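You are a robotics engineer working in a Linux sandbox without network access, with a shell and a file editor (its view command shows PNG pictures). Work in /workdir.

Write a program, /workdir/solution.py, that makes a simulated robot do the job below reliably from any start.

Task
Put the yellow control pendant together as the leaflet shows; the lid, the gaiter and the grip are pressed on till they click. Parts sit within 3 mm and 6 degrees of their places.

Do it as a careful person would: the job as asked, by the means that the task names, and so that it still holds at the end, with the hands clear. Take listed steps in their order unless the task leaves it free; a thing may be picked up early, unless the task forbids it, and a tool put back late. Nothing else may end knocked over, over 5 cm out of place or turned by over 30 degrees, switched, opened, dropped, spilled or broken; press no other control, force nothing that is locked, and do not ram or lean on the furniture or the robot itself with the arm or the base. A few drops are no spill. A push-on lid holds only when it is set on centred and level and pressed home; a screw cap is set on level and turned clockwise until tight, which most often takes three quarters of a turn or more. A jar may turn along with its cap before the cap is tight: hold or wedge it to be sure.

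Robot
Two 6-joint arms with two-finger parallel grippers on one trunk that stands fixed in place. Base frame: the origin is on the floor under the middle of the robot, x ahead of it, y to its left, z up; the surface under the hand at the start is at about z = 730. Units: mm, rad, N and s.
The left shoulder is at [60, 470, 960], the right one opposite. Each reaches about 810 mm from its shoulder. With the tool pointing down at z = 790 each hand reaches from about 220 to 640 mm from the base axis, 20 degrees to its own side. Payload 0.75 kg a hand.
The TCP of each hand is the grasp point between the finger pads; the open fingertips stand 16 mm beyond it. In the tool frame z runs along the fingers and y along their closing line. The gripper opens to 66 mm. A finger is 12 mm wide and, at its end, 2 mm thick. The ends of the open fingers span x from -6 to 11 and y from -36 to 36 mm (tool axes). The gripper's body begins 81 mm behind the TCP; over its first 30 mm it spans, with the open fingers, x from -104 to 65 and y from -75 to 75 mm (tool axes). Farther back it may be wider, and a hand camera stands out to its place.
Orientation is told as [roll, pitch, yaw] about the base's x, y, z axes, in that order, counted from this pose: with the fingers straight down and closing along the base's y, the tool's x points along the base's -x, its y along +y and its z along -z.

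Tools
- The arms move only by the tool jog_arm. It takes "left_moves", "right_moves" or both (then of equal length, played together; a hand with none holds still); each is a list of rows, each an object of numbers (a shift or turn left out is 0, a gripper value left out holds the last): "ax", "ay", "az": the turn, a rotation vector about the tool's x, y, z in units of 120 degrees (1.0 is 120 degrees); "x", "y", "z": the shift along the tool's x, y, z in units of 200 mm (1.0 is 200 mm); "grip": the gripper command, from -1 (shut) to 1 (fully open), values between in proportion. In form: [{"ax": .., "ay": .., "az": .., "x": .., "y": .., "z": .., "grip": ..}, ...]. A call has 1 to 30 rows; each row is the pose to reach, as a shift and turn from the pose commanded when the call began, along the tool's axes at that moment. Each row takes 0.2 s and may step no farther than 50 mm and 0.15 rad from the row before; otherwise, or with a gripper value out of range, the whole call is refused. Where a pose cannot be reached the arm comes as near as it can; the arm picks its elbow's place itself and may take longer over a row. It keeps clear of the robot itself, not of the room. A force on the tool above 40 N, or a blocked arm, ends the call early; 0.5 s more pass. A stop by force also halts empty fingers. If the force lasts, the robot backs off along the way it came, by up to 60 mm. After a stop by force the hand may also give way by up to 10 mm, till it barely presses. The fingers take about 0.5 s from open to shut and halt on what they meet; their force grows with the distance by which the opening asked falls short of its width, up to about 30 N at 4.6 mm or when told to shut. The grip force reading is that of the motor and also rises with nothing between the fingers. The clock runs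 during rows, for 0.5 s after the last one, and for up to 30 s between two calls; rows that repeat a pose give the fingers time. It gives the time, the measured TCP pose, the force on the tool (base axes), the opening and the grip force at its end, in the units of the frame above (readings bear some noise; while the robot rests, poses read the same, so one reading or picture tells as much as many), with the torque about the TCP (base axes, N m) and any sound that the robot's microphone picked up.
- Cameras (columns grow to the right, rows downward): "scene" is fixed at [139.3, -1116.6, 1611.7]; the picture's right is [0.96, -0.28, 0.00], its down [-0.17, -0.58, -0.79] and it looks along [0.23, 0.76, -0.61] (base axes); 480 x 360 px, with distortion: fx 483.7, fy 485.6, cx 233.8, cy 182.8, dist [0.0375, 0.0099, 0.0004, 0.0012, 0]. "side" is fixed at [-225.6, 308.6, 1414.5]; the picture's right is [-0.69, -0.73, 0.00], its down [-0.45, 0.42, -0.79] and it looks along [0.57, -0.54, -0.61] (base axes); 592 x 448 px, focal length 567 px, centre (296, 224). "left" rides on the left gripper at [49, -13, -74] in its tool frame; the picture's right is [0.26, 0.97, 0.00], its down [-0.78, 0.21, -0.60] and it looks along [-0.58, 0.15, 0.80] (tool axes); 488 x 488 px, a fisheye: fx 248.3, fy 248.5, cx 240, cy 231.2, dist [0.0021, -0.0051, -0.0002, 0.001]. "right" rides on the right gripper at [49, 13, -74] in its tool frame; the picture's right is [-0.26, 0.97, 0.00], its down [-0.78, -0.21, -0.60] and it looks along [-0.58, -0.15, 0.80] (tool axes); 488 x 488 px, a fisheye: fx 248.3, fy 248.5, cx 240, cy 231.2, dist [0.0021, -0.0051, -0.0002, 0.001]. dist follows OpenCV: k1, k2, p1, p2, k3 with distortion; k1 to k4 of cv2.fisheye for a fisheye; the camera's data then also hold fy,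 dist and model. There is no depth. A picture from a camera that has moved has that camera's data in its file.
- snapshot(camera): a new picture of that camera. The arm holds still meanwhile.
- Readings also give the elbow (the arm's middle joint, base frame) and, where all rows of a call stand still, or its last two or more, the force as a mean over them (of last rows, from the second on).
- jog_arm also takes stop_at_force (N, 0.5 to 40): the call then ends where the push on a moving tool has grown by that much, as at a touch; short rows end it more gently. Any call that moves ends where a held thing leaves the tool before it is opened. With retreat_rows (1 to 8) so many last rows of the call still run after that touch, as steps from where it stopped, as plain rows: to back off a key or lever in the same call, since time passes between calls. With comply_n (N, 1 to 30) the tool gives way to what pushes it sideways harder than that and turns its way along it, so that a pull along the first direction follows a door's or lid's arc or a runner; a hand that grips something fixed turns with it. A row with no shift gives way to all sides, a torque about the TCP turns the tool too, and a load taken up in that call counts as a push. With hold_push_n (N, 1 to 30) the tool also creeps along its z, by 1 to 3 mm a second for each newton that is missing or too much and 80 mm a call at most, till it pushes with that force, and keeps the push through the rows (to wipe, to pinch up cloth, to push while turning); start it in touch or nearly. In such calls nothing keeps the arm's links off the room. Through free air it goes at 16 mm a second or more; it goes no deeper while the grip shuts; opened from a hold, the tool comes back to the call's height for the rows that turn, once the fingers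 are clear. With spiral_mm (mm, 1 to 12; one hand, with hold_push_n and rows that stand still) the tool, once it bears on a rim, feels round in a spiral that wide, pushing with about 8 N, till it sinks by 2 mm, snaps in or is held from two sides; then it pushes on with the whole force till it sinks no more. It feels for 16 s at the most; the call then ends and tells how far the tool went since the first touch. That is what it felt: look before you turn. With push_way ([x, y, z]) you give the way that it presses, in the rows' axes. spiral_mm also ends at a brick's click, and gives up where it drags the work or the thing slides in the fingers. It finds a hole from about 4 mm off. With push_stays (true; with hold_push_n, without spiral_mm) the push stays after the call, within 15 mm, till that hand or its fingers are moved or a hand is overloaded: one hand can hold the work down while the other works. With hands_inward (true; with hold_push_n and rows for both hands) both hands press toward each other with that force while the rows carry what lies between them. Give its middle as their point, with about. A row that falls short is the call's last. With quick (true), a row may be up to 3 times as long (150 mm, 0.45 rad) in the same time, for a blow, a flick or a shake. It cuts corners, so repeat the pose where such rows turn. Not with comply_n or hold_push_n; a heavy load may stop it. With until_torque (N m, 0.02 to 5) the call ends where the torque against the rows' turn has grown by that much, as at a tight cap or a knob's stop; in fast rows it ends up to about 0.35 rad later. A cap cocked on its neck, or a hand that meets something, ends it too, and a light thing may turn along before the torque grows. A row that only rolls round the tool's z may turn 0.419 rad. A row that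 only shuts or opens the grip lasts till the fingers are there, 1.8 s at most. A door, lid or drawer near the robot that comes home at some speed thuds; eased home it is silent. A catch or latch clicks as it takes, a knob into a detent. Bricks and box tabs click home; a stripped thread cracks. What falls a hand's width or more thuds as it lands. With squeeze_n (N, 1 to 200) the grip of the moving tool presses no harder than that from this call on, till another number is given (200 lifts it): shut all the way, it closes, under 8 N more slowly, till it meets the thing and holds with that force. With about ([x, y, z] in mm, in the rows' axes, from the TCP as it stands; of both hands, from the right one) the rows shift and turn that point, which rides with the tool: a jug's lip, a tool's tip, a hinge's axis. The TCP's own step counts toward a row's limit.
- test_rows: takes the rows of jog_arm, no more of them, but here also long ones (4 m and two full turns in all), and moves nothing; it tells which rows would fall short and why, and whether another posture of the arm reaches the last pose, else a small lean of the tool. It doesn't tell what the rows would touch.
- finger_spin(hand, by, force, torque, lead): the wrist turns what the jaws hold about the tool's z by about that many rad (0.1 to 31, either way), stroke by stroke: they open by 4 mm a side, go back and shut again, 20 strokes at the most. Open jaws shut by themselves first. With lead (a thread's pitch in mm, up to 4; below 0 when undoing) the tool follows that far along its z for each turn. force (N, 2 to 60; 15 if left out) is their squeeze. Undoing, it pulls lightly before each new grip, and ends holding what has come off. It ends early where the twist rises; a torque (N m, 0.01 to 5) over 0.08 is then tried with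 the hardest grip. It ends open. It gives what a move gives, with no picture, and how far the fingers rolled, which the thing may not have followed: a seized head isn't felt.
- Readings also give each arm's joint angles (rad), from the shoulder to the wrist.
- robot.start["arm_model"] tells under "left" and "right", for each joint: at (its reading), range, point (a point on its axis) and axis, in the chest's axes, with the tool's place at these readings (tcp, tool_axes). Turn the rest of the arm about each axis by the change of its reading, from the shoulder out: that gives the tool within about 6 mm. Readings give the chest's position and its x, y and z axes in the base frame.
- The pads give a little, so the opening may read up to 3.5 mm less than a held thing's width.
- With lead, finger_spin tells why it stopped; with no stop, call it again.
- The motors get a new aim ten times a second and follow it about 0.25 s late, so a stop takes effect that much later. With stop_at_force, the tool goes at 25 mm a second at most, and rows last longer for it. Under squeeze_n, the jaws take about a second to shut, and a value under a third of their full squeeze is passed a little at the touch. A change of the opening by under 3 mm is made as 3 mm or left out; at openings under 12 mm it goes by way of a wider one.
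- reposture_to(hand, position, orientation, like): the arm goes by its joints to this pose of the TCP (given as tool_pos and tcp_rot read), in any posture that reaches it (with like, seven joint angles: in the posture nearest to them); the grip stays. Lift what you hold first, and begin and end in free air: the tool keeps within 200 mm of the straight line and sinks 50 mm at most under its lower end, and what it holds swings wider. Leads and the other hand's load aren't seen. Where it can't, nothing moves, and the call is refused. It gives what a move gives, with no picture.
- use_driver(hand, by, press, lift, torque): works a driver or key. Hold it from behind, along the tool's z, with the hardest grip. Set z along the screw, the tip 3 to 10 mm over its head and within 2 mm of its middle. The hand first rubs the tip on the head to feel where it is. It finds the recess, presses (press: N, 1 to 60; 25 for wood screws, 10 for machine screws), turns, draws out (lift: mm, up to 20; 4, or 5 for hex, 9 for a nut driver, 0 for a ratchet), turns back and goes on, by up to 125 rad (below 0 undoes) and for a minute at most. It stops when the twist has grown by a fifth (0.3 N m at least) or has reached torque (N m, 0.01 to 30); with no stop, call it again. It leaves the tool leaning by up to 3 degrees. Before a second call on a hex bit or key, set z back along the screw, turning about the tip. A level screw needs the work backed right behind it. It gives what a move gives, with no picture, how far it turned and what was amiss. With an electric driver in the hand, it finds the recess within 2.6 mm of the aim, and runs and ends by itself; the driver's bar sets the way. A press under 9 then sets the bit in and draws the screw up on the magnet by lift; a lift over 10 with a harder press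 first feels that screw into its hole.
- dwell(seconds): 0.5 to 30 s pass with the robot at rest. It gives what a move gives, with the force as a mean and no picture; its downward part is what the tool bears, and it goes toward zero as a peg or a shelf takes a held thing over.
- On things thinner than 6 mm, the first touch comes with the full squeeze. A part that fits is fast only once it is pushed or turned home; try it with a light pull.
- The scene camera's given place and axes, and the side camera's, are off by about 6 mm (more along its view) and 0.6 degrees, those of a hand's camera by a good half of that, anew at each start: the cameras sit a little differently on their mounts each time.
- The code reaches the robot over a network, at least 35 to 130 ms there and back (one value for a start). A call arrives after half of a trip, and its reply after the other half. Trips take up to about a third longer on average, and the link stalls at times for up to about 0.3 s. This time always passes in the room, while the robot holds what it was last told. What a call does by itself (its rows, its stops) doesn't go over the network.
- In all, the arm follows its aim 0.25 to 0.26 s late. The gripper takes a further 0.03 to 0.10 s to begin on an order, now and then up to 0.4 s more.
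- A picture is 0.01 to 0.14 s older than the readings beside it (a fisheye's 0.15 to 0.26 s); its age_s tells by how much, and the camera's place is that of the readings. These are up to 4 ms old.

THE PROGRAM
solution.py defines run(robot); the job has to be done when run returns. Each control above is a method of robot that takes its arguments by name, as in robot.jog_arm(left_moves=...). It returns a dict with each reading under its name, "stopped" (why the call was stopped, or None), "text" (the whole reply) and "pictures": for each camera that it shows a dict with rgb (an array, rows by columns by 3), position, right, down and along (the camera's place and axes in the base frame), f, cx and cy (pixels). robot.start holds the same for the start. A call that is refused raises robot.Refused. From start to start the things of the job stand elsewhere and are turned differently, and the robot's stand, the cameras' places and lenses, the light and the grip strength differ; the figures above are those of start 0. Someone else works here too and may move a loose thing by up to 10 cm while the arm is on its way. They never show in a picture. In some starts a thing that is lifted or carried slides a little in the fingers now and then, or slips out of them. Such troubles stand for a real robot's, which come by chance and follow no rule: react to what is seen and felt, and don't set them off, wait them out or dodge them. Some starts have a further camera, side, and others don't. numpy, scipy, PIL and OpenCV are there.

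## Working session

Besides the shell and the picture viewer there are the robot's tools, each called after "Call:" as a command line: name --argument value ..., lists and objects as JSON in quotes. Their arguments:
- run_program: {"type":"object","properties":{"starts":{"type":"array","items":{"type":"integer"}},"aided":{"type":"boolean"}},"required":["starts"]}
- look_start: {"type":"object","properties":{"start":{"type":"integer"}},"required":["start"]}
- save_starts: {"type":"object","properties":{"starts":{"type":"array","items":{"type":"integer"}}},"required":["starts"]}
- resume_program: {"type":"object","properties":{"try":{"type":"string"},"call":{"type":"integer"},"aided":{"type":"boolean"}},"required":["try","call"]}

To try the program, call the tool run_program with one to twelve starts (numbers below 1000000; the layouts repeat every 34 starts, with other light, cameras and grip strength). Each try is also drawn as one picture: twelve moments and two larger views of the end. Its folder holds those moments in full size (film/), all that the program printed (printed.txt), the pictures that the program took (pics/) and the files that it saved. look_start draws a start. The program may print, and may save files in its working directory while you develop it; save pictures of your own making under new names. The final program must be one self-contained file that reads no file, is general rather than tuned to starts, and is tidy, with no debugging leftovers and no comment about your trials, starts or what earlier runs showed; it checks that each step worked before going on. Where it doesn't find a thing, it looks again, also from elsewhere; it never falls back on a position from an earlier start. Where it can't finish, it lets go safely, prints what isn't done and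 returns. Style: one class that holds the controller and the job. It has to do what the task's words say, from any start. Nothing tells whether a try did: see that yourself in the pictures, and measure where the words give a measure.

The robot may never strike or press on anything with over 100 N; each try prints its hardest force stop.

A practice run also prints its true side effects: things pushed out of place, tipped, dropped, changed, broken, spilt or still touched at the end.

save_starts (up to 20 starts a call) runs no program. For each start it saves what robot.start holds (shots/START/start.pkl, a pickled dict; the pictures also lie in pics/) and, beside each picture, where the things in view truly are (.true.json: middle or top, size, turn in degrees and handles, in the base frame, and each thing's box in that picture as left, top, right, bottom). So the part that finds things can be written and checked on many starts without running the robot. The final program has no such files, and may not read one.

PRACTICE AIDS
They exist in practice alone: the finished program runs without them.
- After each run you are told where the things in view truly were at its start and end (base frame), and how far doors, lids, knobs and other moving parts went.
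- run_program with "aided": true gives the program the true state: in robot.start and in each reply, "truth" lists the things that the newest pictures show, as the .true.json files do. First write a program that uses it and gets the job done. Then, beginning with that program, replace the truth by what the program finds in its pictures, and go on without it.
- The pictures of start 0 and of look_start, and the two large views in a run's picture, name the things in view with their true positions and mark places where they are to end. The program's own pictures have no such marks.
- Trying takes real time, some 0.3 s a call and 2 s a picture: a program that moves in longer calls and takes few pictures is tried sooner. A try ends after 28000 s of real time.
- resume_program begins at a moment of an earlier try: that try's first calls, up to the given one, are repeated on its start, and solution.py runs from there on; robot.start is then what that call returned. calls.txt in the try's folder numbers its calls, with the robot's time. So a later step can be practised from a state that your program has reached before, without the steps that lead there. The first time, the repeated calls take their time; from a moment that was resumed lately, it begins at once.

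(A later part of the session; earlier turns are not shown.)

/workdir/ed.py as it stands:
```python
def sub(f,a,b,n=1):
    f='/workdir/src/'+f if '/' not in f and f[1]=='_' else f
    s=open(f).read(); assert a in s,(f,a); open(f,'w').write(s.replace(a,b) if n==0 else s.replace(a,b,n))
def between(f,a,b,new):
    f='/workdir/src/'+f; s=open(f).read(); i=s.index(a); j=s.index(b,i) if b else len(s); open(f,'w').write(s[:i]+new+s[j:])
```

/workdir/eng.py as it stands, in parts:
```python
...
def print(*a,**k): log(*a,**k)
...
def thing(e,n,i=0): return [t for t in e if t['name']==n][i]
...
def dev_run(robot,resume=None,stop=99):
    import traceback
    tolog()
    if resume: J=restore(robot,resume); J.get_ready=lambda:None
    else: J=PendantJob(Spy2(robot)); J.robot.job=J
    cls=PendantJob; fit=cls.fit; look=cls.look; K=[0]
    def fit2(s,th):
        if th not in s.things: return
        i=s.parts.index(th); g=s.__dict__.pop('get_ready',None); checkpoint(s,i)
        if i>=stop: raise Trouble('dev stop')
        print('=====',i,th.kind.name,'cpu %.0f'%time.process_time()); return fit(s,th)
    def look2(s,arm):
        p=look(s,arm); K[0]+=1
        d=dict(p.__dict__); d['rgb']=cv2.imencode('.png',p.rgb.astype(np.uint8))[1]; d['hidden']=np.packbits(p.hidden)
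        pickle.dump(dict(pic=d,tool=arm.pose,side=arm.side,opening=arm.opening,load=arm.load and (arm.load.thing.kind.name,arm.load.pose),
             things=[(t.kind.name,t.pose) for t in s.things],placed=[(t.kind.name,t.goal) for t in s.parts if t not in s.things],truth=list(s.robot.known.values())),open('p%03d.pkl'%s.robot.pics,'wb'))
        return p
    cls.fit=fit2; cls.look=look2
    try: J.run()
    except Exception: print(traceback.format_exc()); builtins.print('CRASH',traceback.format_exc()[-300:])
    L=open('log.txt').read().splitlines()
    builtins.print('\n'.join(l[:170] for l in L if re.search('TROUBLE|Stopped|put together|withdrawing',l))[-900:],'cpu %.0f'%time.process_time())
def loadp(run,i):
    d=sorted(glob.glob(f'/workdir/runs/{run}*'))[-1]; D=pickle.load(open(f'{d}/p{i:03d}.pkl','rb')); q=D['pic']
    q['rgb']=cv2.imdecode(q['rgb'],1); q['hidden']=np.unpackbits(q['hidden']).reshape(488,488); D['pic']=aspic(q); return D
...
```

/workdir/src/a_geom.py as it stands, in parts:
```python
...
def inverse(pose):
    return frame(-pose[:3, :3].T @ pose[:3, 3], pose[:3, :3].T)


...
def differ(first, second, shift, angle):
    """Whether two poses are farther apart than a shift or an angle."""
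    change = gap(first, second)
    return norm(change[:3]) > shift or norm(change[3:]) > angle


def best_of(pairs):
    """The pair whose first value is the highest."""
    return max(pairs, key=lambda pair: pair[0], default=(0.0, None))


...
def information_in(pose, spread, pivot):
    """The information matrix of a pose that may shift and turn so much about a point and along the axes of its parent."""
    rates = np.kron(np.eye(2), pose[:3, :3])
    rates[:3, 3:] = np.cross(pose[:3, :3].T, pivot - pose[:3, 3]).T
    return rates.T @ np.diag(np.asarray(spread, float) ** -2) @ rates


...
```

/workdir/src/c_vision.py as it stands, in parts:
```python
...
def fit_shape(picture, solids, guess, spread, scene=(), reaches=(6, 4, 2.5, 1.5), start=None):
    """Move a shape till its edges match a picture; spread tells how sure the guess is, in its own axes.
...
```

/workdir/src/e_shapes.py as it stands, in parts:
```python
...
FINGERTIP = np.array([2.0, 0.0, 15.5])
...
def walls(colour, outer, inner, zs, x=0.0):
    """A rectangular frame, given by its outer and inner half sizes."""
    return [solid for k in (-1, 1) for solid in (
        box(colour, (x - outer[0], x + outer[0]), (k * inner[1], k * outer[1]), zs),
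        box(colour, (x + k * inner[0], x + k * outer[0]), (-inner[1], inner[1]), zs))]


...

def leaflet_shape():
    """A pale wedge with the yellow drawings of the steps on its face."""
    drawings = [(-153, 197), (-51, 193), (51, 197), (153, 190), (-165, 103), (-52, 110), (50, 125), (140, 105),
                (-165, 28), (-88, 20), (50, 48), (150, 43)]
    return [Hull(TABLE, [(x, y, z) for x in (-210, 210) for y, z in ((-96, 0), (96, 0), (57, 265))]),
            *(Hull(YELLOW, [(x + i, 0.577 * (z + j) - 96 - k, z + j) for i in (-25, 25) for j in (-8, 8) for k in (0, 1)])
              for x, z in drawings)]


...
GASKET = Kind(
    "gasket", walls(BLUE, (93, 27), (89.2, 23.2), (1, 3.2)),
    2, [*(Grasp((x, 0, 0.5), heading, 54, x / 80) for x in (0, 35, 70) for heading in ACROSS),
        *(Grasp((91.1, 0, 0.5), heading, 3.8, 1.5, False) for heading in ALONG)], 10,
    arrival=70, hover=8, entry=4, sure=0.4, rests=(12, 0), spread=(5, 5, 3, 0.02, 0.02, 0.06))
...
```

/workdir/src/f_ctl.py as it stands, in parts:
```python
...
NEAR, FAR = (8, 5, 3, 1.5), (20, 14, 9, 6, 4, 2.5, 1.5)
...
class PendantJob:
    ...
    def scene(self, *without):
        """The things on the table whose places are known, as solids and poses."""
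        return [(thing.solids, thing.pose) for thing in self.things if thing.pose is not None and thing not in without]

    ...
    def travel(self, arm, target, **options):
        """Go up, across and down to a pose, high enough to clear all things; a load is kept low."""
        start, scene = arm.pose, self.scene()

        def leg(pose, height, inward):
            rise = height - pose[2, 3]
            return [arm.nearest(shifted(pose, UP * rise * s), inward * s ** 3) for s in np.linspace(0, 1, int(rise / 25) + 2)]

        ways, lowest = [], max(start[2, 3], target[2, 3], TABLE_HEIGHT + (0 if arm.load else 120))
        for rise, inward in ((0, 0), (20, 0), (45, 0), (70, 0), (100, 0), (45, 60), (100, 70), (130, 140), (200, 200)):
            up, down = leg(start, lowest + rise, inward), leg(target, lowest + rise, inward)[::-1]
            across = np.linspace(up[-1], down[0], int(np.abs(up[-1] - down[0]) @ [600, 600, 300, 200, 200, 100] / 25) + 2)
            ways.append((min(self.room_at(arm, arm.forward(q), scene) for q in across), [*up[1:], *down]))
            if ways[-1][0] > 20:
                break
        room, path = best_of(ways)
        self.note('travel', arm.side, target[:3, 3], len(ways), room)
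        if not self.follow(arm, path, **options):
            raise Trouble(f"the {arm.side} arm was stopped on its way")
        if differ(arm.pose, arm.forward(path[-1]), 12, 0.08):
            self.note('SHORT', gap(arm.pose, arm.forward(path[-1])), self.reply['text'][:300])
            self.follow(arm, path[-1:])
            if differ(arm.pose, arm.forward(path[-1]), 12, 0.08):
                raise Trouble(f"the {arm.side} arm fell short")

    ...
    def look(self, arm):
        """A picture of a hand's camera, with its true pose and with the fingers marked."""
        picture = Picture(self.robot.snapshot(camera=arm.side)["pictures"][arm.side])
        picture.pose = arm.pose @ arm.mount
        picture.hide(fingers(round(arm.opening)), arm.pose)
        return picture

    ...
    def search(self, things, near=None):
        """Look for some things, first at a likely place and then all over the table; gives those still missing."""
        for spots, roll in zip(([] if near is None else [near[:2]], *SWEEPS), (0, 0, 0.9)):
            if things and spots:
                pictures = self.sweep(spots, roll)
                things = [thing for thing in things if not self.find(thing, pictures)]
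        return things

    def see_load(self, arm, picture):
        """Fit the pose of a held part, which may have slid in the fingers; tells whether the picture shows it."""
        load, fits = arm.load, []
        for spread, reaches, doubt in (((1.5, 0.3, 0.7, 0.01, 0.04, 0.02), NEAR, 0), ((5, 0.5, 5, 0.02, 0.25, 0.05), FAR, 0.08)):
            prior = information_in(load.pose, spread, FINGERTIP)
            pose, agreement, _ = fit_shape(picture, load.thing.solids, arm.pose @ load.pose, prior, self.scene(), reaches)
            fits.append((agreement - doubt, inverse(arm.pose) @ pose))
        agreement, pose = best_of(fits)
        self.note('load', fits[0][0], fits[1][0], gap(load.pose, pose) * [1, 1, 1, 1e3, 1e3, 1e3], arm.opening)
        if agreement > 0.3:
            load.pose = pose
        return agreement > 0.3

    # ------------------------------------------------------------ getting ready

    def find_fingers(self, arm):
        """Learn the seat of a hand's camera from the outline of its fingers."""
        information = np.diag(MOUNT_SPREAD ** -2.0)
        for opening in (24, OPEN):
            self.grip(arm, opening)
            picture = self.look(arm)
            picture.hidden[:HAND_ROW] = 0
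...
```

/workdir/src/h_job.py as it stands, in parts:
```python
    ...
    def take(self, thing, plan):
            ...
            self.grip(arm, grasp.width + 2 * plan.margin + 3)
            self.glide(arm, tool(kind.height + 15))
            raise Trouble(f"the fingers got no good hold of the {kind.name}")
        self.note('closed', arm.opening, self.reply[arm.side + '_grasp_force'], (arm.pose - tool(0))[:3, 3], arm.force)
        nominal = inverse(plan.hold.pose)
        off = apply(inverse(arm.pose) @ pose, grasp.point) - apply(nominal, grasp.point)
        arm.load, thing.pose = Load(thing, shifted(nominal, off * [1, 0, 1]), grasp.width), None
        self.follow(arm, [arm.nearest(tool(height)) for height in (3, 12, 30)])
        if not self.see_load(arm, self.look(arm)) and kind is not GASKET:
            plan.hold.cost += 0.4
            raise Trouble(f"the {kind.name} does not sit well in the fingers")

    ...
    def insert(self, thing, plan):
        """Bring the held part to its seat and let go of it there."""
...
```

View /workdir/v/a.png

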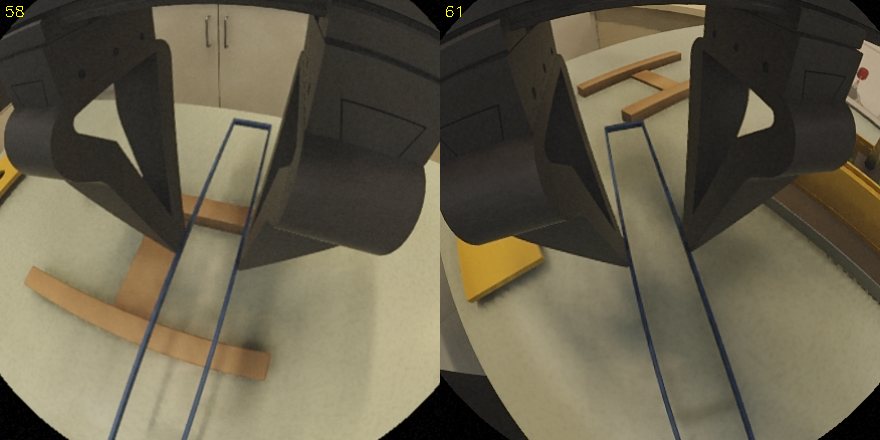

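```bash
cd /workdir; cat > t21.py <<'EOF'
from eng import *
for i in (58,59,61):
    D=loadp('023',i); p=D['pic']; T=D['tool']@D['load'][1]
    for L in (93,98,104,112):
      out=[]
      for W in (12.6,13.4):
        s=W/27; k=L/93
        sol=walls(BLUE,(L,W),(89.2*k,23.2*s),(1,3.2))
        prior=information_in(D['load'][1],(1.5,.3,.7,.01,.04,.02),FINGERTIP)
        q,a,_=fit_shape(p,sol,T,prior,(),(12,8,5,3,1.5)); out.append('W%.1f %.2f %s'%(W,a,gap(T,q)*[1,1,1,1e3,1e3,1e3]))
      print(i,L,*out)
EOF
python t21.py; grep -E "closed|===" runs/023_start22/log.txt | cut -c1-60 | head -14
```

```text
58 93 W12.6 0.99 [-1.8  -0.42  2.   18.44 10.88  2.03] W13.4 0.99 [ 2.62  0.38 -2.51 -6.67 -0.77 -0.45]
58 98 W12.6 0.99 [-5.74 -0.4   1.89 20.76 13.88  2.46] W13.4 0.99 [-0.31  0.47 -2.86 -2.85  5.65  1.09]
58 104 W12.6 0.95 [-8.5  -0.38  1.77 24.65 16.63  2.8 ] W13.4 0.99 [-4.63  0.52 -3.12  1.38 11.11  2.17]
58 112 W12.6 0.84 [ 0.   -0.42  2.03 18.05  9.63  1.81] W13.4 0.95 [-9.24  0.55 -3.28  5.8  16.65  3.1 ]
59 93 W12.6 0.99 [-1.8  -0.42  2.   20.22 10.98  1.98] W13.4 0.99 [ 2.59  0.37 -2.52 -4.99 -0.38 -0.52]
59 98 W12.6 0.99 [-5.65 -0.4   1.89 22.18 14.22  2.5 ] W13.4 0.99 [-0.47  0.45 -2.85 -0.81  5.24  0.81]
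59 104 W12.6 0.95 [-2.67 -0.41  1.92 21.8  13.41  2.37] W13.4 0.99 [-4.61  0.5  -3.09  2.31 10.99  2.05]
59 112 W12.6 0.84 [ 0.   -0.43  2.04 19.44  9.59  1.69] W13.4 0.89 [ 0.03  0.44 -2.83 -1.58  5.22  0.82]
61 93 W12.6 0.99 [-2.32  0.33  2.4  -8.53  3.93  1.12] W13.4 0.98 [ 2.32 -0.18 -2.48  6.21 -6.52  1.94]
61 98 W12.6 0.99 [-6.05  0.31  2.25 -9.55  8.35  0.81] W13.4 0.99 [-1.15 -0.2  -2.7   4.56 -1.88  1.58]
61 104 W12.6 0.95 [-4.11  0.32  2.19 -8.56 10.42  0.74] W13.4 0.99 [-4.87 -0.22 -2.9   1.23  3.74  1.09]
61 112 W12.6 0.84 [ 0.    0.34  2.5  -7.2   1.59  1.33] W13.4 0.88 [-0.09 -0.2  -2.68  4.46 -2.52  1.65]
===== 0 slot grommet cpu 18
[111.6] closed 13.4 19.4 [ 1.73  1.13 -1.2 ] [-1.43 -0.91  0
===== 1 slot grommet cpu 20
[156.6] closed 13.6 18.7 [ 0.23  0.73 -0.33] [-2.09 -1.85  1
===== 2 damper ring cpu 22
[225.1] closed 14.4 5 [ 0.1   1.47 -0.25] [-3.24 -3.15  1.04
===== 3 damper ring cpu 24
[272.5] closed 15.0 3.5 [ 0.7   0.41 -0.43] [-1.25 -0.62  1.
===== 4 joystick board cpu 26
[324.1] closed 21.0 32.9 [ 0.09 -0.67 -2.03] [-1.92 -4.    1
===== 5 keypad cpu 29
[370.9] closed 14.6 12.3 [-0.15 -1.28  0.87] [ 0.7  -0.11  2
===== 6 gasket cpu 32
[433.4] closed 25.4 8.2 [ 1.08 -0.02 -0.73] [-2.4   1.71  1.
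```

```bash
cd /workdir; python - <<'EOF'
from ed import *
between('f_ctl.py','    def see_load(','    # ------------------------------------------------------------ getting ready','''    def see_load(self, arm, picture):
        """Fit the pose of a held part, which may have slid in the fingers; tells whether the picture shows it."""
        load, fits = arm.load, []
        squashed = load.thing.kind is GASKET and arm.opening < 0.85 * load.width and load.width > 50
        solids = gasket_shape((arm.opening + 0.8) / load.width) if squashed else load.thing.solids
        for spread, reaches, doubt in (((1.5, 0.3, 0.7, 0.01, 0.04, 0.02), NEAR, 0), ((5, 0.5, 5, 0.02, 0.25, 0.05), FAR, 0.08)):
            prior = information_in(load.pose, spread, FINGERTIP)
            pose, agreement, _ = fit_shape(picture, solids, arm.pose @ load.pose, prior, self.scene(), reaches)
            self.note('  fit', agreement, gap(load.pose, inverse(arm.pose) @ pose) * [1, 1, 1, 1e3, 1e3, 1e3]) if agreement < 0.45 or differ(arm.pose @ load.pose, pose, 3, 0.06) else 0
            if not differ(arm.pose @ load.pose, pose, 18, 0.5):
                fits.append((agreement - doubt, inverse(arm.pose) @ pose))
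        agreement, pose = best_of(fits)
        self.note('load', agreement, None if pose is None else gap(load.pose, pose) * [1, 1, 1, 1e3, 1e3, 1e3], arm.opening)
        if agreement > 0.3 and (not squashed or differ(load.pose, pose, 5, 0.06)):
            load.pose = pose
        return agreement > 0.3

''')
sub('f_ctl.py',", self.reply['text'][:300])",", path[-1])")
sub('e_shapes.py','def leaflet_shape():','''def gasket_shape(squash=1.0):
    return walls(BLUE, (93, 27 * squash), (89.2, 23.2 * squash), (1, 3.2))


def leaflet_shape():''')
sub('e_shapes.py','"gasket", walls(BLUE, (93, 27), (89.2, 23.2), (1, 3.2)),','"gasket", gasket_shape(),')
sub('h_job.py','if not self.see_load(arm, self.look(arm)) and kind is not GASKET:','if not self.see_load(arm, self.look(arm)):')
sub('/workdir/eng.py',"'\\n'.join(l[:170] for l in L if re.search('TROUBLE|Stopped|put together|withdrawing',l))[-900:]","'\\n'.join(l.split(' TRUE')[0][:100].replace('TROUBLE ','') for l in L if re.search('TROUBLE|Stopped|put together|withdrawing',l))[:420]")
EOF
grep CHECKPOINT runs/023_start22/log.txt | tail -2; cat > solution.py <<'EOF'
import sys; sys.path.insert(0,'/workdir')
from eng import *
def run(robot): dev_run(robot,'/workdir/runs/023_start22/ck_6.pkl')
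EOF
```

```text
CHECKPOINT 5 call 201
CHECKPOINT 6 call 231
```

```bash
cd /workdir && wc -l src/* && cat solution.py
```

```text
  303 src/a_geom.py
   31 src/b_pal.py
  254 src/c_vision.py
  106 src/d_arm.py
  205 src/e_shapes.py
  417 src/f_ctl.py
   86 src/g_plan.py
  212 src/h_job.py
 1614 total
import sys; sys.path.insert(0,'/workdir')
from eng import *
def run(robot): dev_run(robot,'/workdir/runs/023_start22/ck_6.pkl')
```

```bash
cd /workdir && cat src/h_job.py && cat eng.py
```

```text
    # ------------------------------------------------------------ handling parts

    def reach_for(self, thing):
        """Bring a hand over a part and see it from close by; gives the plan that holds good then."""
        kind = thing.kind
        for _ in range(5):
            if thing.pose is None and self.search([thing], self.right.pose[:3, 3]):
                break
            plan, planned = self.plan(thing), thing.pose
            arm, grasp = plan.arm, plan.hold.grasp
            self.note('PLAN', kind.name, arm.side, plan.cost, grasp, np.degrees(lean(plan.hold.pose @ frame(axes=TOOL_DOWN))), None if plan.spot is None else plan.spot[:2, 3])
            self.make_way(arm)
            self.travel(arm, shifted(planned @ plan.first_turn @ plan.hold.pose, (kind.height - grasp.point[2] + 25) * UP), grip=OPEN)
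            picture = self.look(arm)
            if not self.locate(thing, picture):
                if self.search([thing], planned[:3, 3]):
                    break
            elif not self.review(picture, thing) and not differ(planned, thing.pose, 12, 0.25):
                return plan
        raise Trouble(f"the {kind.name} was not found")

    def take(self, thing, plan):
        """Pick a part up."""
        arm, kind, grasp = plan.arm, thing.kind, plan.hold.grasp
        pose = thing.pose @ plan.first_turn

        def tool(height):
            return shifted(pose @ plan.hold.pose, height * UP)

        approach = min(kind.height - grasp.point[2], 14) + 3
        self.glide(arm, tool(approach + 6), grip=grasp.width + 2 * plan.margin)
        self.settle(arm, tool(approach), near=1.2, square=0.02)
        self.slide(arm, (tool(-0.4) - arm.pose)[:3, 3] * UP)
        short = (arm.pose - tool(0))[2, 3]
        self.note('at grasp', (arm.pose - tool(0))[:3, 3], arm.force)
        if short > 0.6:
            self.slide(arm, (short + 1) * UP)
        if short > 3 or not self.grip(arm, 0, squeeze_n=kind.squeeze) or not 0.35 * grasp.width < arm.opening < grasp.width + 2:
            self.note('BAD GRASP', arm.opening)
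            plan.hold.cost += 0.4
            self.grip(arm, grasp.width + 2 * plan.margin + 3)
            self.glide(arm, tool(kind.height + 15))
            raise Trouble(f"the fingers got no good hold of the {kind.name}")
        self.note('closed', arm.opening, self.reply[arm.side + '_grasp_force'], (arm.pose - tool(0))[:3, 3], arm.force)
        nominal = inverse(plan.hold.pose)
        off = apply(inverse(arm.pose) @ pose, grasp.point) - apply(nominal, grasp.point)
        arm.load, thing.pose = Load(thing, shifted(nominal, off * [1, 0, 1]), grasp.width), None
        self.follow(arm, [arm.nearest(tool(height)) for height in (3, 12, 30)])
        if not self.see_load(arm, self.look(arm)):
            plan.hold.cost += 0.4
            raise Trouble(f"the {kind.name} does not sit well in the fingers")

    def let_go(self, arm, rise):
        """Open a little and go straight up."""
        load, arm.load = arm.load, None
        load.thing.pose = arm.pose @ load.pose
        self.grip(arm, min(OPEN, max(load.width, arm.opening) + 7))
        self.glide(arm, shifted(arm.pose, rise * UP))

    def set_aside(self, arm, spot):
        """Stand the held part on the table."""
        thing = arm.load.thing

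        def tool(height):
            return shifted(spot, height * UP) @ inverse(arm.load.pose)

        self.travel(arm, tool(25))
        picture = self.look(arm)
        self.see_load(arm, picture)
        if self.review(picture) and clearance(apply(spot, thing.kind.points), self.scene()) < 8:
            raise Trouble(f"the place for the {thing.kind.name} is taken")
        self.settle(arm, tool(8), near=2, square=0.02)
        self.slide(arm, (tool(-1.5) - arm.pose)[:3, 3] * UP)
        self.note('aside', (arm.pose - tool(0))[:3, 3], arm.force)
        self.let_go(arm, thing.kind.height + 15)
        thing.pose = frame([*thing.pose[:2, 3], TABLE_HEIGHT], yaw=heading(thing.pose))

    def put_down(self, arm):
        """Get rid of a held part safely, at the best free spot."""
        load, scene = arm.load, self.scene()
        poses = [spot @ turned for spot in islice(self.free_spots(load.thing, scene), 80) for turned in load.thing.kind.turns]
        ease, pose = best_of((-self.pose_cost(arm, pose @ inverse(load.pose), load.width + 6, 25, scene), pose) for pose in poses)
        if pose is not None and ease > -np.inf:
            return self.set_aside(arm, pose)
        self.slide(arm, (TABLE_HEIGHT - apply(arm.pose @ load.pose, load.thing.kind.points)[:, 2].min()) * UP, stop_at_force=15)
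        return self.let_go(arm, load.thing.kind.height + 15)

    def see_work(self, arm):
        """See how the held part and the case stand to each other now."""
        picture, before = self.look(arm), self.case.pose
        self.see_load(arm, picture)
        return self.locate(self.case, picture) and not differ(before, self.case.pose, 8, 0.08)

    def insert(self, thing, plan):
        """Bring the held part to its seat and let go of it there."""
        arm, kind = plan.arm, thing.kind

        def tool(height):
            return shifted(thing.goal @ plan.last_turn, height * UP) @ inverse(arm.load.pose)

        def miss():
            return (arm.pose @ arm.load.pose - thing.goal)[:3, 3]

        def line_up():
            self.settle(arm, tool(kind.hover), near=1.5)
            if not self.see_work(arm):
                raise Trouble("the case is not where it was")
            for _ in range(5):
                if norm(miss()[:2]) < 0.5 and norm(gap(arm.pose, tool(0))[3:]) < 0.012:
                    break
                self.correct(arm, arm.pose @ step(0.8 * gap(arm.pose, tool(kind.hover))))
            self.note('lined up', miss(), gap(arm.pose, tool(0))[3:] * 1e3)

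        def sink(height):
            done = self.slide(arm, height * UP - miss() * [0.6, 0.6, 1])
            self.note('down', height, miss(), arm.force, arm.opening)
            return done

        def lower():
            if kind.hover > kind.entry + 12:
                sink(kind.entry + 6)
            sink(kind.entry + 1)
            for height in sorted({kind.entry - 3.5, max(kind.entry - 8, kind.drop), kind.drop}, reverse=True):
                if not sink(height - 1.5):
                    return False
                sizes = [2, 3, 4, 5]
                while miss()[2] > max(height + 1, 4 if kind.clicks else 2.4):
                    if not sizes or not self.wiggle(arm, sizes[0], 0.004 * sizes.pop(0)):
                        return False
                    self.note('wiggle', len(sizes), miss(), arm.force, arm.opening)
            if kind.clicks and not self.clicked:
                self.press(arm, (12, 20, 26, 31, 36, 41))
            return self.clicked or not kind.clicks

        across = self.case.pose[:3, 1] * np.sign(self.case.pose[:3, 1] @ (arm.shoulder - self.case.pose[:3, 3]))
        self.travel(arm, shifted(tool(kind.arrival), across * (70 if kind is LID else 0)))
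        if not self.see_work(arm):
            self.case_doubted = True
            raise Trouble("the case is not where it was")
        if differ(arm.load.pose, inverse(plan.hold.pose), 4, 0.1):
            if self.pose_cost(arm, tool(kind.drop), arm.load.width + 3, kind.hover + 8, self.scene()) == np.inf:
                raise Trouble(f"the {kind.name} has slid too far in the fingers")
        if kind is LID:
            self.glide(arm, tool(kind.arrival))
        self.clicked = False
        for _ in range(3):
            self.glide(arm, tool(kind.hover + 6))
            line_up()
            if lower():
                self.see_load(arm, self.look(arm))
                self.note('end', miss())
                return self.let_go(arm, kind.arrival + 10)
        plan.hold.cost += 0.4
        raise Trouble(f"the {kind.name} does not go into its seat")

    def check_seat(self, arm, thing):
        """See that a part has stayed in its seat, and from then on count it as a piece of the case."""
        self.grip(arm, OPEN)
        picture, thing.pose = self.look(arm), thing.goal
        self.locate(self.case, picture)
        agreement, pose = self.refit(thing, picture, thing.goal, (1, 1, 1, 0.02, 0.02, 0.02))
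        self.note('SEAT', thing.kind.name, agreement, gap(thing.goal, pose) * [1, 1, 1, 1e3, 1e3, 1e3], self.versus(thing))
        if thing.kind is BOARD:
            change = gap(thing.goal, pose).clip(-1, 1) * [1, 1, 0, 0, 0, 1]
            thing.seat = thing.seat @ step(change)
        self.case.solids += [Moved(solid, inverse(self.case.pose) @ thing.goal) for solid in thing.solids]
        self.things.remove(thing)

    def fit(self, thing):
        """Take a part to its seat, by way of a better spot on the table if need be."""
        troubles = []
        for _ in range(9):
            try:
                for arm in self.arms:
                    if arm.load:
                        self.put_down(arm)
                if self.case_doubted and self.search([self.case], self.case.pose[:3, 3]):
                    raise Trouble("the case was not found")
                self.case_doubted = False
                plan = self.reach_for(thing)
                self.take(thing, plan)
                if plan.spot is None:
                    self.insert(thing, plan)
                    return self.check_seat(plan.arm, thing)
                self.set_aside(plan.arm, plan.spot @ plan.last_turn)
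            except Trouble as trouble:
                self.note('TROUBLE', trouble, self.versus(thing))
                troubles.append(str(trouble))
                if troubles.count(str(trouble)) > 3:
                    break
        raise Trouble(", ".join(dict.fromkeys(troubles)) or f"the {thing.kind.name} could not be brought to its seat")

    def withdraw(self):
        """Leave the hands empty and clear of the work."""
        for arm in self.arms:
            for action in (self.put_down, self.park):
                try:
                    if arm.load or action == self.park:
                        action(arm)
                except Trouble as trouble:
                    print(f"While withdrawing: {trouble}.")

    def run(self):
        try:
            self.get_ready()
            for part in self.parts:
                self.fit(part)
            print("The pendant is put together.")
        except Trouble as trouble:
            print(f"Stopped: {trouble}. Not fitted:", ", ".join(part.kind.name for part in self.parts if part in self.things))
        self.withdraw()
import glob,time
_src=''.join(open(_f).read() for _f in sorted(glob.glob('/workdir/src/*.py')))
import os,linecache
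_fn='/workdir/_all.py'; linecache.cache[_fn]=(len(_src),None,_src.splitlines(True),_fn)
exec(compile(_src,_fn,'exec'))
np.set_printoptions(precision=2,suppress=True,linewidth=200)
def _fmt(a):
    if isinstance(a,(float,np.floating)): return '%.3g'%a if abs(a)<10 else '%.1f'%a
    return str(a)
import builtins
LOG=[None]
def tolog():
    LOG[0]=open('log.txt','w',buffering=1)
def log(*a,**k): builtins.print(*a,file=LOG[0],**k)
def print(*a,**k): log(*a,**k)
PendantJob.note=lambda self,*a: log('[%s]'%getattr(self,'reply',{}).get('time',0),*map(_fmt,a))
import dv,pickle
def wrap(angle, period=2*np.pi): return (angle+period/2)%period-period/2
def levelled(pose): return frame(pose[:3,3],yaw=heading(pose))
def draw(pic,items,s=2,scene=(),gam=0.8,box=None):
    im=np.clip(255*(dv.up(pic.rgb,s).clip(0,255)/255.)**gam,0,255).astype(np.uint8)
    for k,(sol,T) in enumerate(items):
        o=Outline(pic,sol,T,[x for j,x in enumerate(items) if j!=k]+list(scene))
        if not len(o.points): continue
        o.search(T,1.5); m=o.misses(T)
        for u,mm,w in zip(o.pixels,m,o.quality):
            cv2.circle(im,(int(round(((u[0]+.5)*s-.5)*8)),int(round(((u[1]+.5)*s-.5)*8))),7,(0,255,0) if abs(mm)<0.8 and w>0.3 else (255,0,255),-1,cv2.LINE_AA,3)
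    if box is not None: im=im[box[1]*s:box[3]*s,box[0]*s:box[2]*s]
    return im[::-1,::-1] if pic.fisheye else im
def tpose(t): return frame([t['centre'][0],t['centre'][1],t['foot_top_z'][0]],yaw=np.radians(t['yaw']))
def thing(e,n,i=0): return [t for t in e if t['name']==n][i]
def simple_mask(pic):
    d=(pic.rgb.max(2)<62).astype(np.uint8)
    d=cv2.morphologyEx(d,cv2.MORPH_OPEN,np.ones((5,5)))
    n,l=cv2.connectedComponents(d); m=(l==l[2,2])|(l==l[485,2])|(l==l[485,485])|(l==l[2,485])
    return cv2.dilate(m.astype(np.uint8),np.ones((5,5)))
def multifit(model,par,free,views,rounds=(4,3,2,1.5,1.5),spread=(5,5,5,.1,.1,.1),verbose=True):
    """views: list of [pic,pose,scene]; fits the poses and the model's free dims."""
    par=dict(par)
    for reach in rounds:
        sol=model(**par); H=np.zeros((len(free),)*2); g=np.zeros(len(free)); ag=[]
        for v in views:
            pic,T,scene=v[:3]
            T,a,inf=fit_shape(pic,sol,T,spread,scene,reaches=(reach,)); v[1]=T; ag.append(a)
            if not free: continue
            o=Outline(pic,sol,T,scene)
            if len(o.points)<8: continue
            o.search(T,reach); m=o.misses(T)
            w=o.weight/(1+(m/max(.5,reach/4))**2)**2
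            J=np.stack([(o.misses(T@step(n))-m)/n.sum() for n in np.diag([.02]*3+[2e-4]*3)],1)
            eye=apply(inverse(T),pic.pose[:3,3]); K=[]
            from scipy.spatial import cKDTree
            def allp(sl):
                out=[]
                for s0,s1 in zip(sol,sl):
                    e=s1.edges(eye,0.1); out+= [x[0] for x in e]
                return np.vstack(out)
            P0=allp(sol); t0=cKDTree(P0); q0=P0[t0.query(o.points)[1]]
            def pr(P): return np.sum(pic.project(apply(T,P))*o.across,1)
            for f in free:
                p2=dict(par); p2[f]+=0.25; P1=allp(model(**p2)); q1=P1[cKDTree(P1).query(q0)[1]]
                K.append((pr(q1)-pr(q0))/0.25)
            K=np.array(K).T; K[np.abs(K)<0.15]=0
            A=J.T@(w[:,None]*J)+np.diag(np.array(spread,float)**-2.)*.8; B=J.T@(w[:,None]*K)
            H+=K.T@(w[:,None]*K)-B.T@np.linalg.solve(A,B); g+=K.T@(w*m)-B.T@np.linalg.solve(A,J.T@(w*m))
        if free:
            d=-np.linalg.solve(H+np.eye(len(free))*1,g); sd=np.sqrt(np.diag(np.linalg.inv(H+np.eye(len(free))*1)))
            for f,x in zip(free,d): par[f]+=float(np.clip(x,-1.5,1.5))
        if verbose: print(reach,'agree %.2f'%np.mean(ag),{f:round(par[f],2) for f in free})
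    if free and verbose: print('sd',dict(zip(free,sd.round(2).tolist())))
    return par
def aspic(d):
    p=Picture.__new__(Picture); p.__dict__=dict(d); p.rgb=p.rgb.astype(np.float32); return p
def gam(im,g=.75,top=255.): return np.clip(255*(np.clip(im,0,255)/top)**g,0,255).astype(np.uint8)
def crop(p,P,half,size=300,img=None,s=1):
    u=p.project(np.array(P,float)); r=max(8,half*p.focal[0]/norm(P-p.pose[:3,3]))
    k=size/(2*r); M=np.array([[-k,0,size/2+k*u[0]],[0,-k,size/2+k*u[1]]])
    return cv2.warpAffine(gam(p.rgb),M,(size,size),flags=cv2.INTER_CUBIC),M
def show(p,items,P,half,size=300,scene=()):
    im,M=crop(p,P,half,size)
    for k,(sol,T) in enumerate(items):
        o=Outline(p,sol,T,[x for j,x in enumerate(items) if j!=k]+list(scene),spacing=2)
        if not len(o.points): continue
        o.search(T,1.5); m=o.misses(T)
        for u,mm,w in zip(o.pixels@M[:,:2].T+M[:,2],m,o.quality):
            cv2.circle(im,(int(u[0]*8),int(u[1]*8)),8,(0,255,0) if abs(mm)<0.8 and w>0.3 else (255,0,255),-1,cv2.LINE_AA,3)
    return im
NAMES={'slot grommet':GROMMET,'damper ring':DAMPER,'joystick board':BOARD,'rubber keypad':KEYPAD,'lid gasket':GASKET,'pendant lid':LID,'stick gaiter':GAITER,'clamp collar':COLLAR,'stick grip':GRIP,'pendant case':CASE,'wooden board rest':REST,'pendant leaflet':LEAFLET}
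def fill(J,tr):
    for t in tr:
        if t['name'] in NAMES:
            for th in J.things:
                if th.kind is NAMES[t['name']] and th.pose is None: th.pose=tpose(t); break
class Spy:
    """counts calls, prints sounds, stops and truth changes"""
    def __init__(s,robot,n=0): s.robot=robot; s.start=robot.start; s.Refused=robot.Refused; s.n=n; s.pics=0; s.last={}; s.truth=robot.start.get('truth')
    def __getattr__(s,name):
        f=getattr(s.robot,name)
        def g(**k):
            s.n+=1; r=f(**k)
            if r.get('stopped'): print('   STOP',s.n,r['stopped'])
            for l in r.get('text','').splitlines():
                if re.search('sound|click|thud|heard|microph',l,re.I): print('   SOUND',s.n,l[:200])
            for h in ('left','right'):
                w=r.get(h+'_grip_width')
                if w is not None and name=='jog_arm' and 'grip' not in (k.get(h+'_moves') or [{}])[0] and abs(w-s.last.get(h,w))>.3: print('   WIDTH',s.n,h,s.last[h],'->',w,r[h+'_grasp_force'],'t',r['time'])
                if w is not None: s.last[h]=w
            if name=='snapshot':
                s.pics+=1
                if r.get('truth'): s.truth=r['truth']
            return r
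        return g
import re
def true_seats(J,names=None):
    tr=J.robot.truth
    if not tr: return
    try: J.robot.case=tpose(thing(tr,'pendant case'))
    except Exception: pass
    for t in tr:
        if t['name'] in NAMES and NAMES[t['name']].grasps and (names is None or NAMES[t['name']] in names):
            print('   TRUE',t['name'],apply(inverse(J.robot.case),t['centre']),'yaw',wrap(t['yaw']-np.degrees(heading(J.robot.case)),360),'tilt',t['tilt'],t['foot_top_z'])
def checkpoint(J,name):
    r=J.robot; J.robot=None
    for t in J.things: t.kind=t.kind.name
    pickle.dump((J,r.n),open(f'ck_{name}.pkl','wb')); KINDS={k.name:k for k in NAMES.values()}
    for t in J.things: t.kind=KINDS[t.kind]
    J.robot=r; print('CHECKPOINT',name,'call',r.n)
def restore(robot,f):
    J,n=pickle.load(open(f,'rb')); KINDS={k.name:k for k in NAMES.values()}
    for t in J.things: t.kind=KINDS[t.kind]
    J.robot=Spy(robot,n); return J
_fit=fit_shape; _count=[0]
def overlays(on=True):
    def fit(picture,solids,guess,spread,scene=(),*a,**k):
        r=_fit(picture,solids,guess,spread,scene,*a,**k)
        if picture.fisheye:
            P=apply(r[0],np.mean([s.middle for s in solids],0)); half=max(22,1.15*max(norm(apply(r[0],s.middle)-P)+s.radius*.8 for s in solids))
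            im=show(picture,[(solids,r[0])],P,min(half,norm(P-picture.pose[:3,3])*.85),330,scene); _count[0]+=1
            cv2.putText(im,'%d: %.2f'%(_count[0],r[1]),(4,16),0,.5,(255,255,255),1); dv.save('f%03d.jpg'%_count[0],im); print('  fit#%d'%_count[0],end=' ')
        return r
    globals()['fit_shape']=fit if on else _fit

def axes(az,tilt,yaw): return about_z(az)@about_y(-tilt)@about_z(yaw-az)@TOOL_DOWN

def versus(J,th,pose=None):
    """truth beside an estimate (pose given) or in the case's frame"""
    tr=getattr(J.robot,'known',None)
    if not tr: return ''
    c=[t for k,t in tr.items() if NAMES.get(t['name']) is th.kind]
    if not c: return 'no truth'
    if pose is not None:
        P=apply(pose,[0,0,th.kind.height/2]); t=min(c,key=lambda t:norm(P-t['centre']))
        return 'err %s yaw %.0f tilt %d/%d'%(np.round(P-t['centre']),wrap(np.degrees(heading(pose))-t['yaw'],360/th.kind.symmetry if th.kind is not CASE else 360),np.degrees(lean(pose)),t['tilt'])
    C=[t for t in tr.values() if t['name']=='pendant case']
    if not C: return 'no case'
    C=tpose(C[0]); G=(inverse(J.case.pose)@th.goal)[:3,3]+[0,0,th.kind.height/2]
    t=min(c,key=lambda t:norm(apply(inverse(C),t['centre'])-G))
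    return 'TRUE %s yaw %.0f tilt %d at %s'%(np.round(apply(inverse(C),t['centre'])-G,1),wrap(t['yaw']-np.degrees(heading(C)),360/th.kind.symmetry),t['tilt'],t['centre'])
PendantJob.versus=versus
class Spy2(Spy):
    def __init__(s,robot,n=0):
        Spy.__init__(s,robot,n); s.known={}; s.learn(robot.start.get('truth'))
    def learn(s,tr):
        used=set()
        for t in sorted(tr or [],key=lambda t:min([norm(np.subtract(t['centre'],u['centre'])) for u in s.known.values() if u['name']==t['name']] or [0])):
            if t['name'] not in NAMES: continue
            keys=[k for k,u in s.known.items() if u['name']==t['name'] and k not in used]
            k=min(keys,key=lambda k:norm(np.subtract(t['centre'],s.known[k]['centre'])),default=None)
            twin=t['name'] in('slot grommet','damper ring') and sum(u['name']==t['name'] for u in s.known.values())<2
            if k is None or twin and norm(np.subtract(t['centre'],s.known[k]['centre']))>3: k=len(s.known)
            else:
                u=s.known[k]; J=getattr(s,'job',None); held=J and any(a.load and NAMES[t['name']] is a.load.thing.kind for a in J.arms)
                if not held and (norm(np.subtract(t['centre'],u['centre']))>2.5 or abs(t['tilt']-u['tilt'])>3): print('   MOVED',t['name'],u['centre'],u['yaw'],u['tilt'],'->',t['centre'],t['yaw'],t['tilt'])
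            s.known[k]=t; used.add(k)
    def __getattr__(s,name):
        if name in('job','known'): raise AttributeError(name)
        g=Spy.__getattr__(s,name)
        def h(**k):
            r=g(**k)
            if name=='snapshot':
                s.learn(r.get('truth')); print('   pic',s.pics,'call',s.n)
            return r
        return h
def checkpoint(J,name):
    r=J.robot; J.robot=None; reply=J.reply; J.reply={'time':reply['time']}; T=set(J.things+J.parts)
    for t in T: t.kind=t.kind.name
    pickle.dump((J,r.n,r.known),open(f'ck_{name}.pkl','wb')); KINDS={k.name:k for k in NAMES.values()}
    for t in T: t.kind=KINDS[t.kind]
    J.robot=r; J.reply=reply; print('CHECKPOINT',name,'call',r.n)
def restore(robot,f):
    J,n,known=pickle.load(open(f,'rb')); KINDS={k.name:k for k in NAMES.values()}
    for t in set(J.things+J.parts):
        t.kind=KINDS[t.kind]; t.holds=Thing(t.kind).holds
        if t is not J.case: t.solids=list(t.kind.solids)
    J.robot=Spy2(robot,n); J.robot.known=known; J.robot.job=J; return J
def dev_run(robot,resume=None,stop=99):
    import traceback
    tolog()
    if resume: J=restore(robot,resume); J.get_ready=lambda:None
    else: J=PendantJob(Spy2(robot)); J.robot.job=J
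    cls=PendantJob; fit=cls.fit; look=cls.look; K=[0]
    def fit2(s,th):
        if th not in s.things: return
        i=s.parts.index(th); g=s.__dict__.pop('get_ready',None); checkpoint(s,i)
        if i>=stop: raise Trouble('dev stop')
        print('=====',i,th.kind.name,'cpu %.0f'%time.process_time()); return fit(s,th)
    def look2(s,arm):
        p=look(s,arm); K[0]+=1
        d=dict(p.__dict__); d['rgb']=cv2.imencode('.png',p.rgb.astype(np.uint8))[1]; d['hidden']=np.packbits(p.hidden)
        pickle.dump(dict(pic=d,tool=arm.pose,side=arm.side,opening=arm.opening,load=arm.load and (arm.load.thing.kind.name,arm.load.pose),
             things=[(t.kind.name,t.pose) for t in s.things],placed=[(t.kind.name,t.goal) for t in s.parts if t not in s.things],truth=list(s.robot.known.values())),open('p%03d.pkl'%s.robot.pics,'wb'))
        return p
    cls.fit=fit2; cls.look=look2
    try: J.run()
    except Exception: print(traceback.format_exc()); builtins.print('CRASH',traceback.format_exc()[-300:])
    L=open('log.txt').read().splitlines()
    builtins.print('\n'.join(l.split(' TRUE')[0][:100].replace('TROUBLE ','') for l in L if re.search('TROUBLE|Stopped|put together|withdrawing',l))[:420],'cpu %.0f'%time.process_time())
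def loadp(run,i):
    d=sorted(glob.glob(f'/workdir/runs/{run}*'))[-1]; D=pickle.load(open(f'{d}/p{i:03d}.pkl','rb')); q=D['pic']
    q['rgb']=cv2.imdecode(q['rgb'],1); q['hidden']=np.unpackbits(q['hidden']).reshape(488,488); D['pic']=aspic(q); return D
KINDS={k.name:k for k in NAMES.values()}
```

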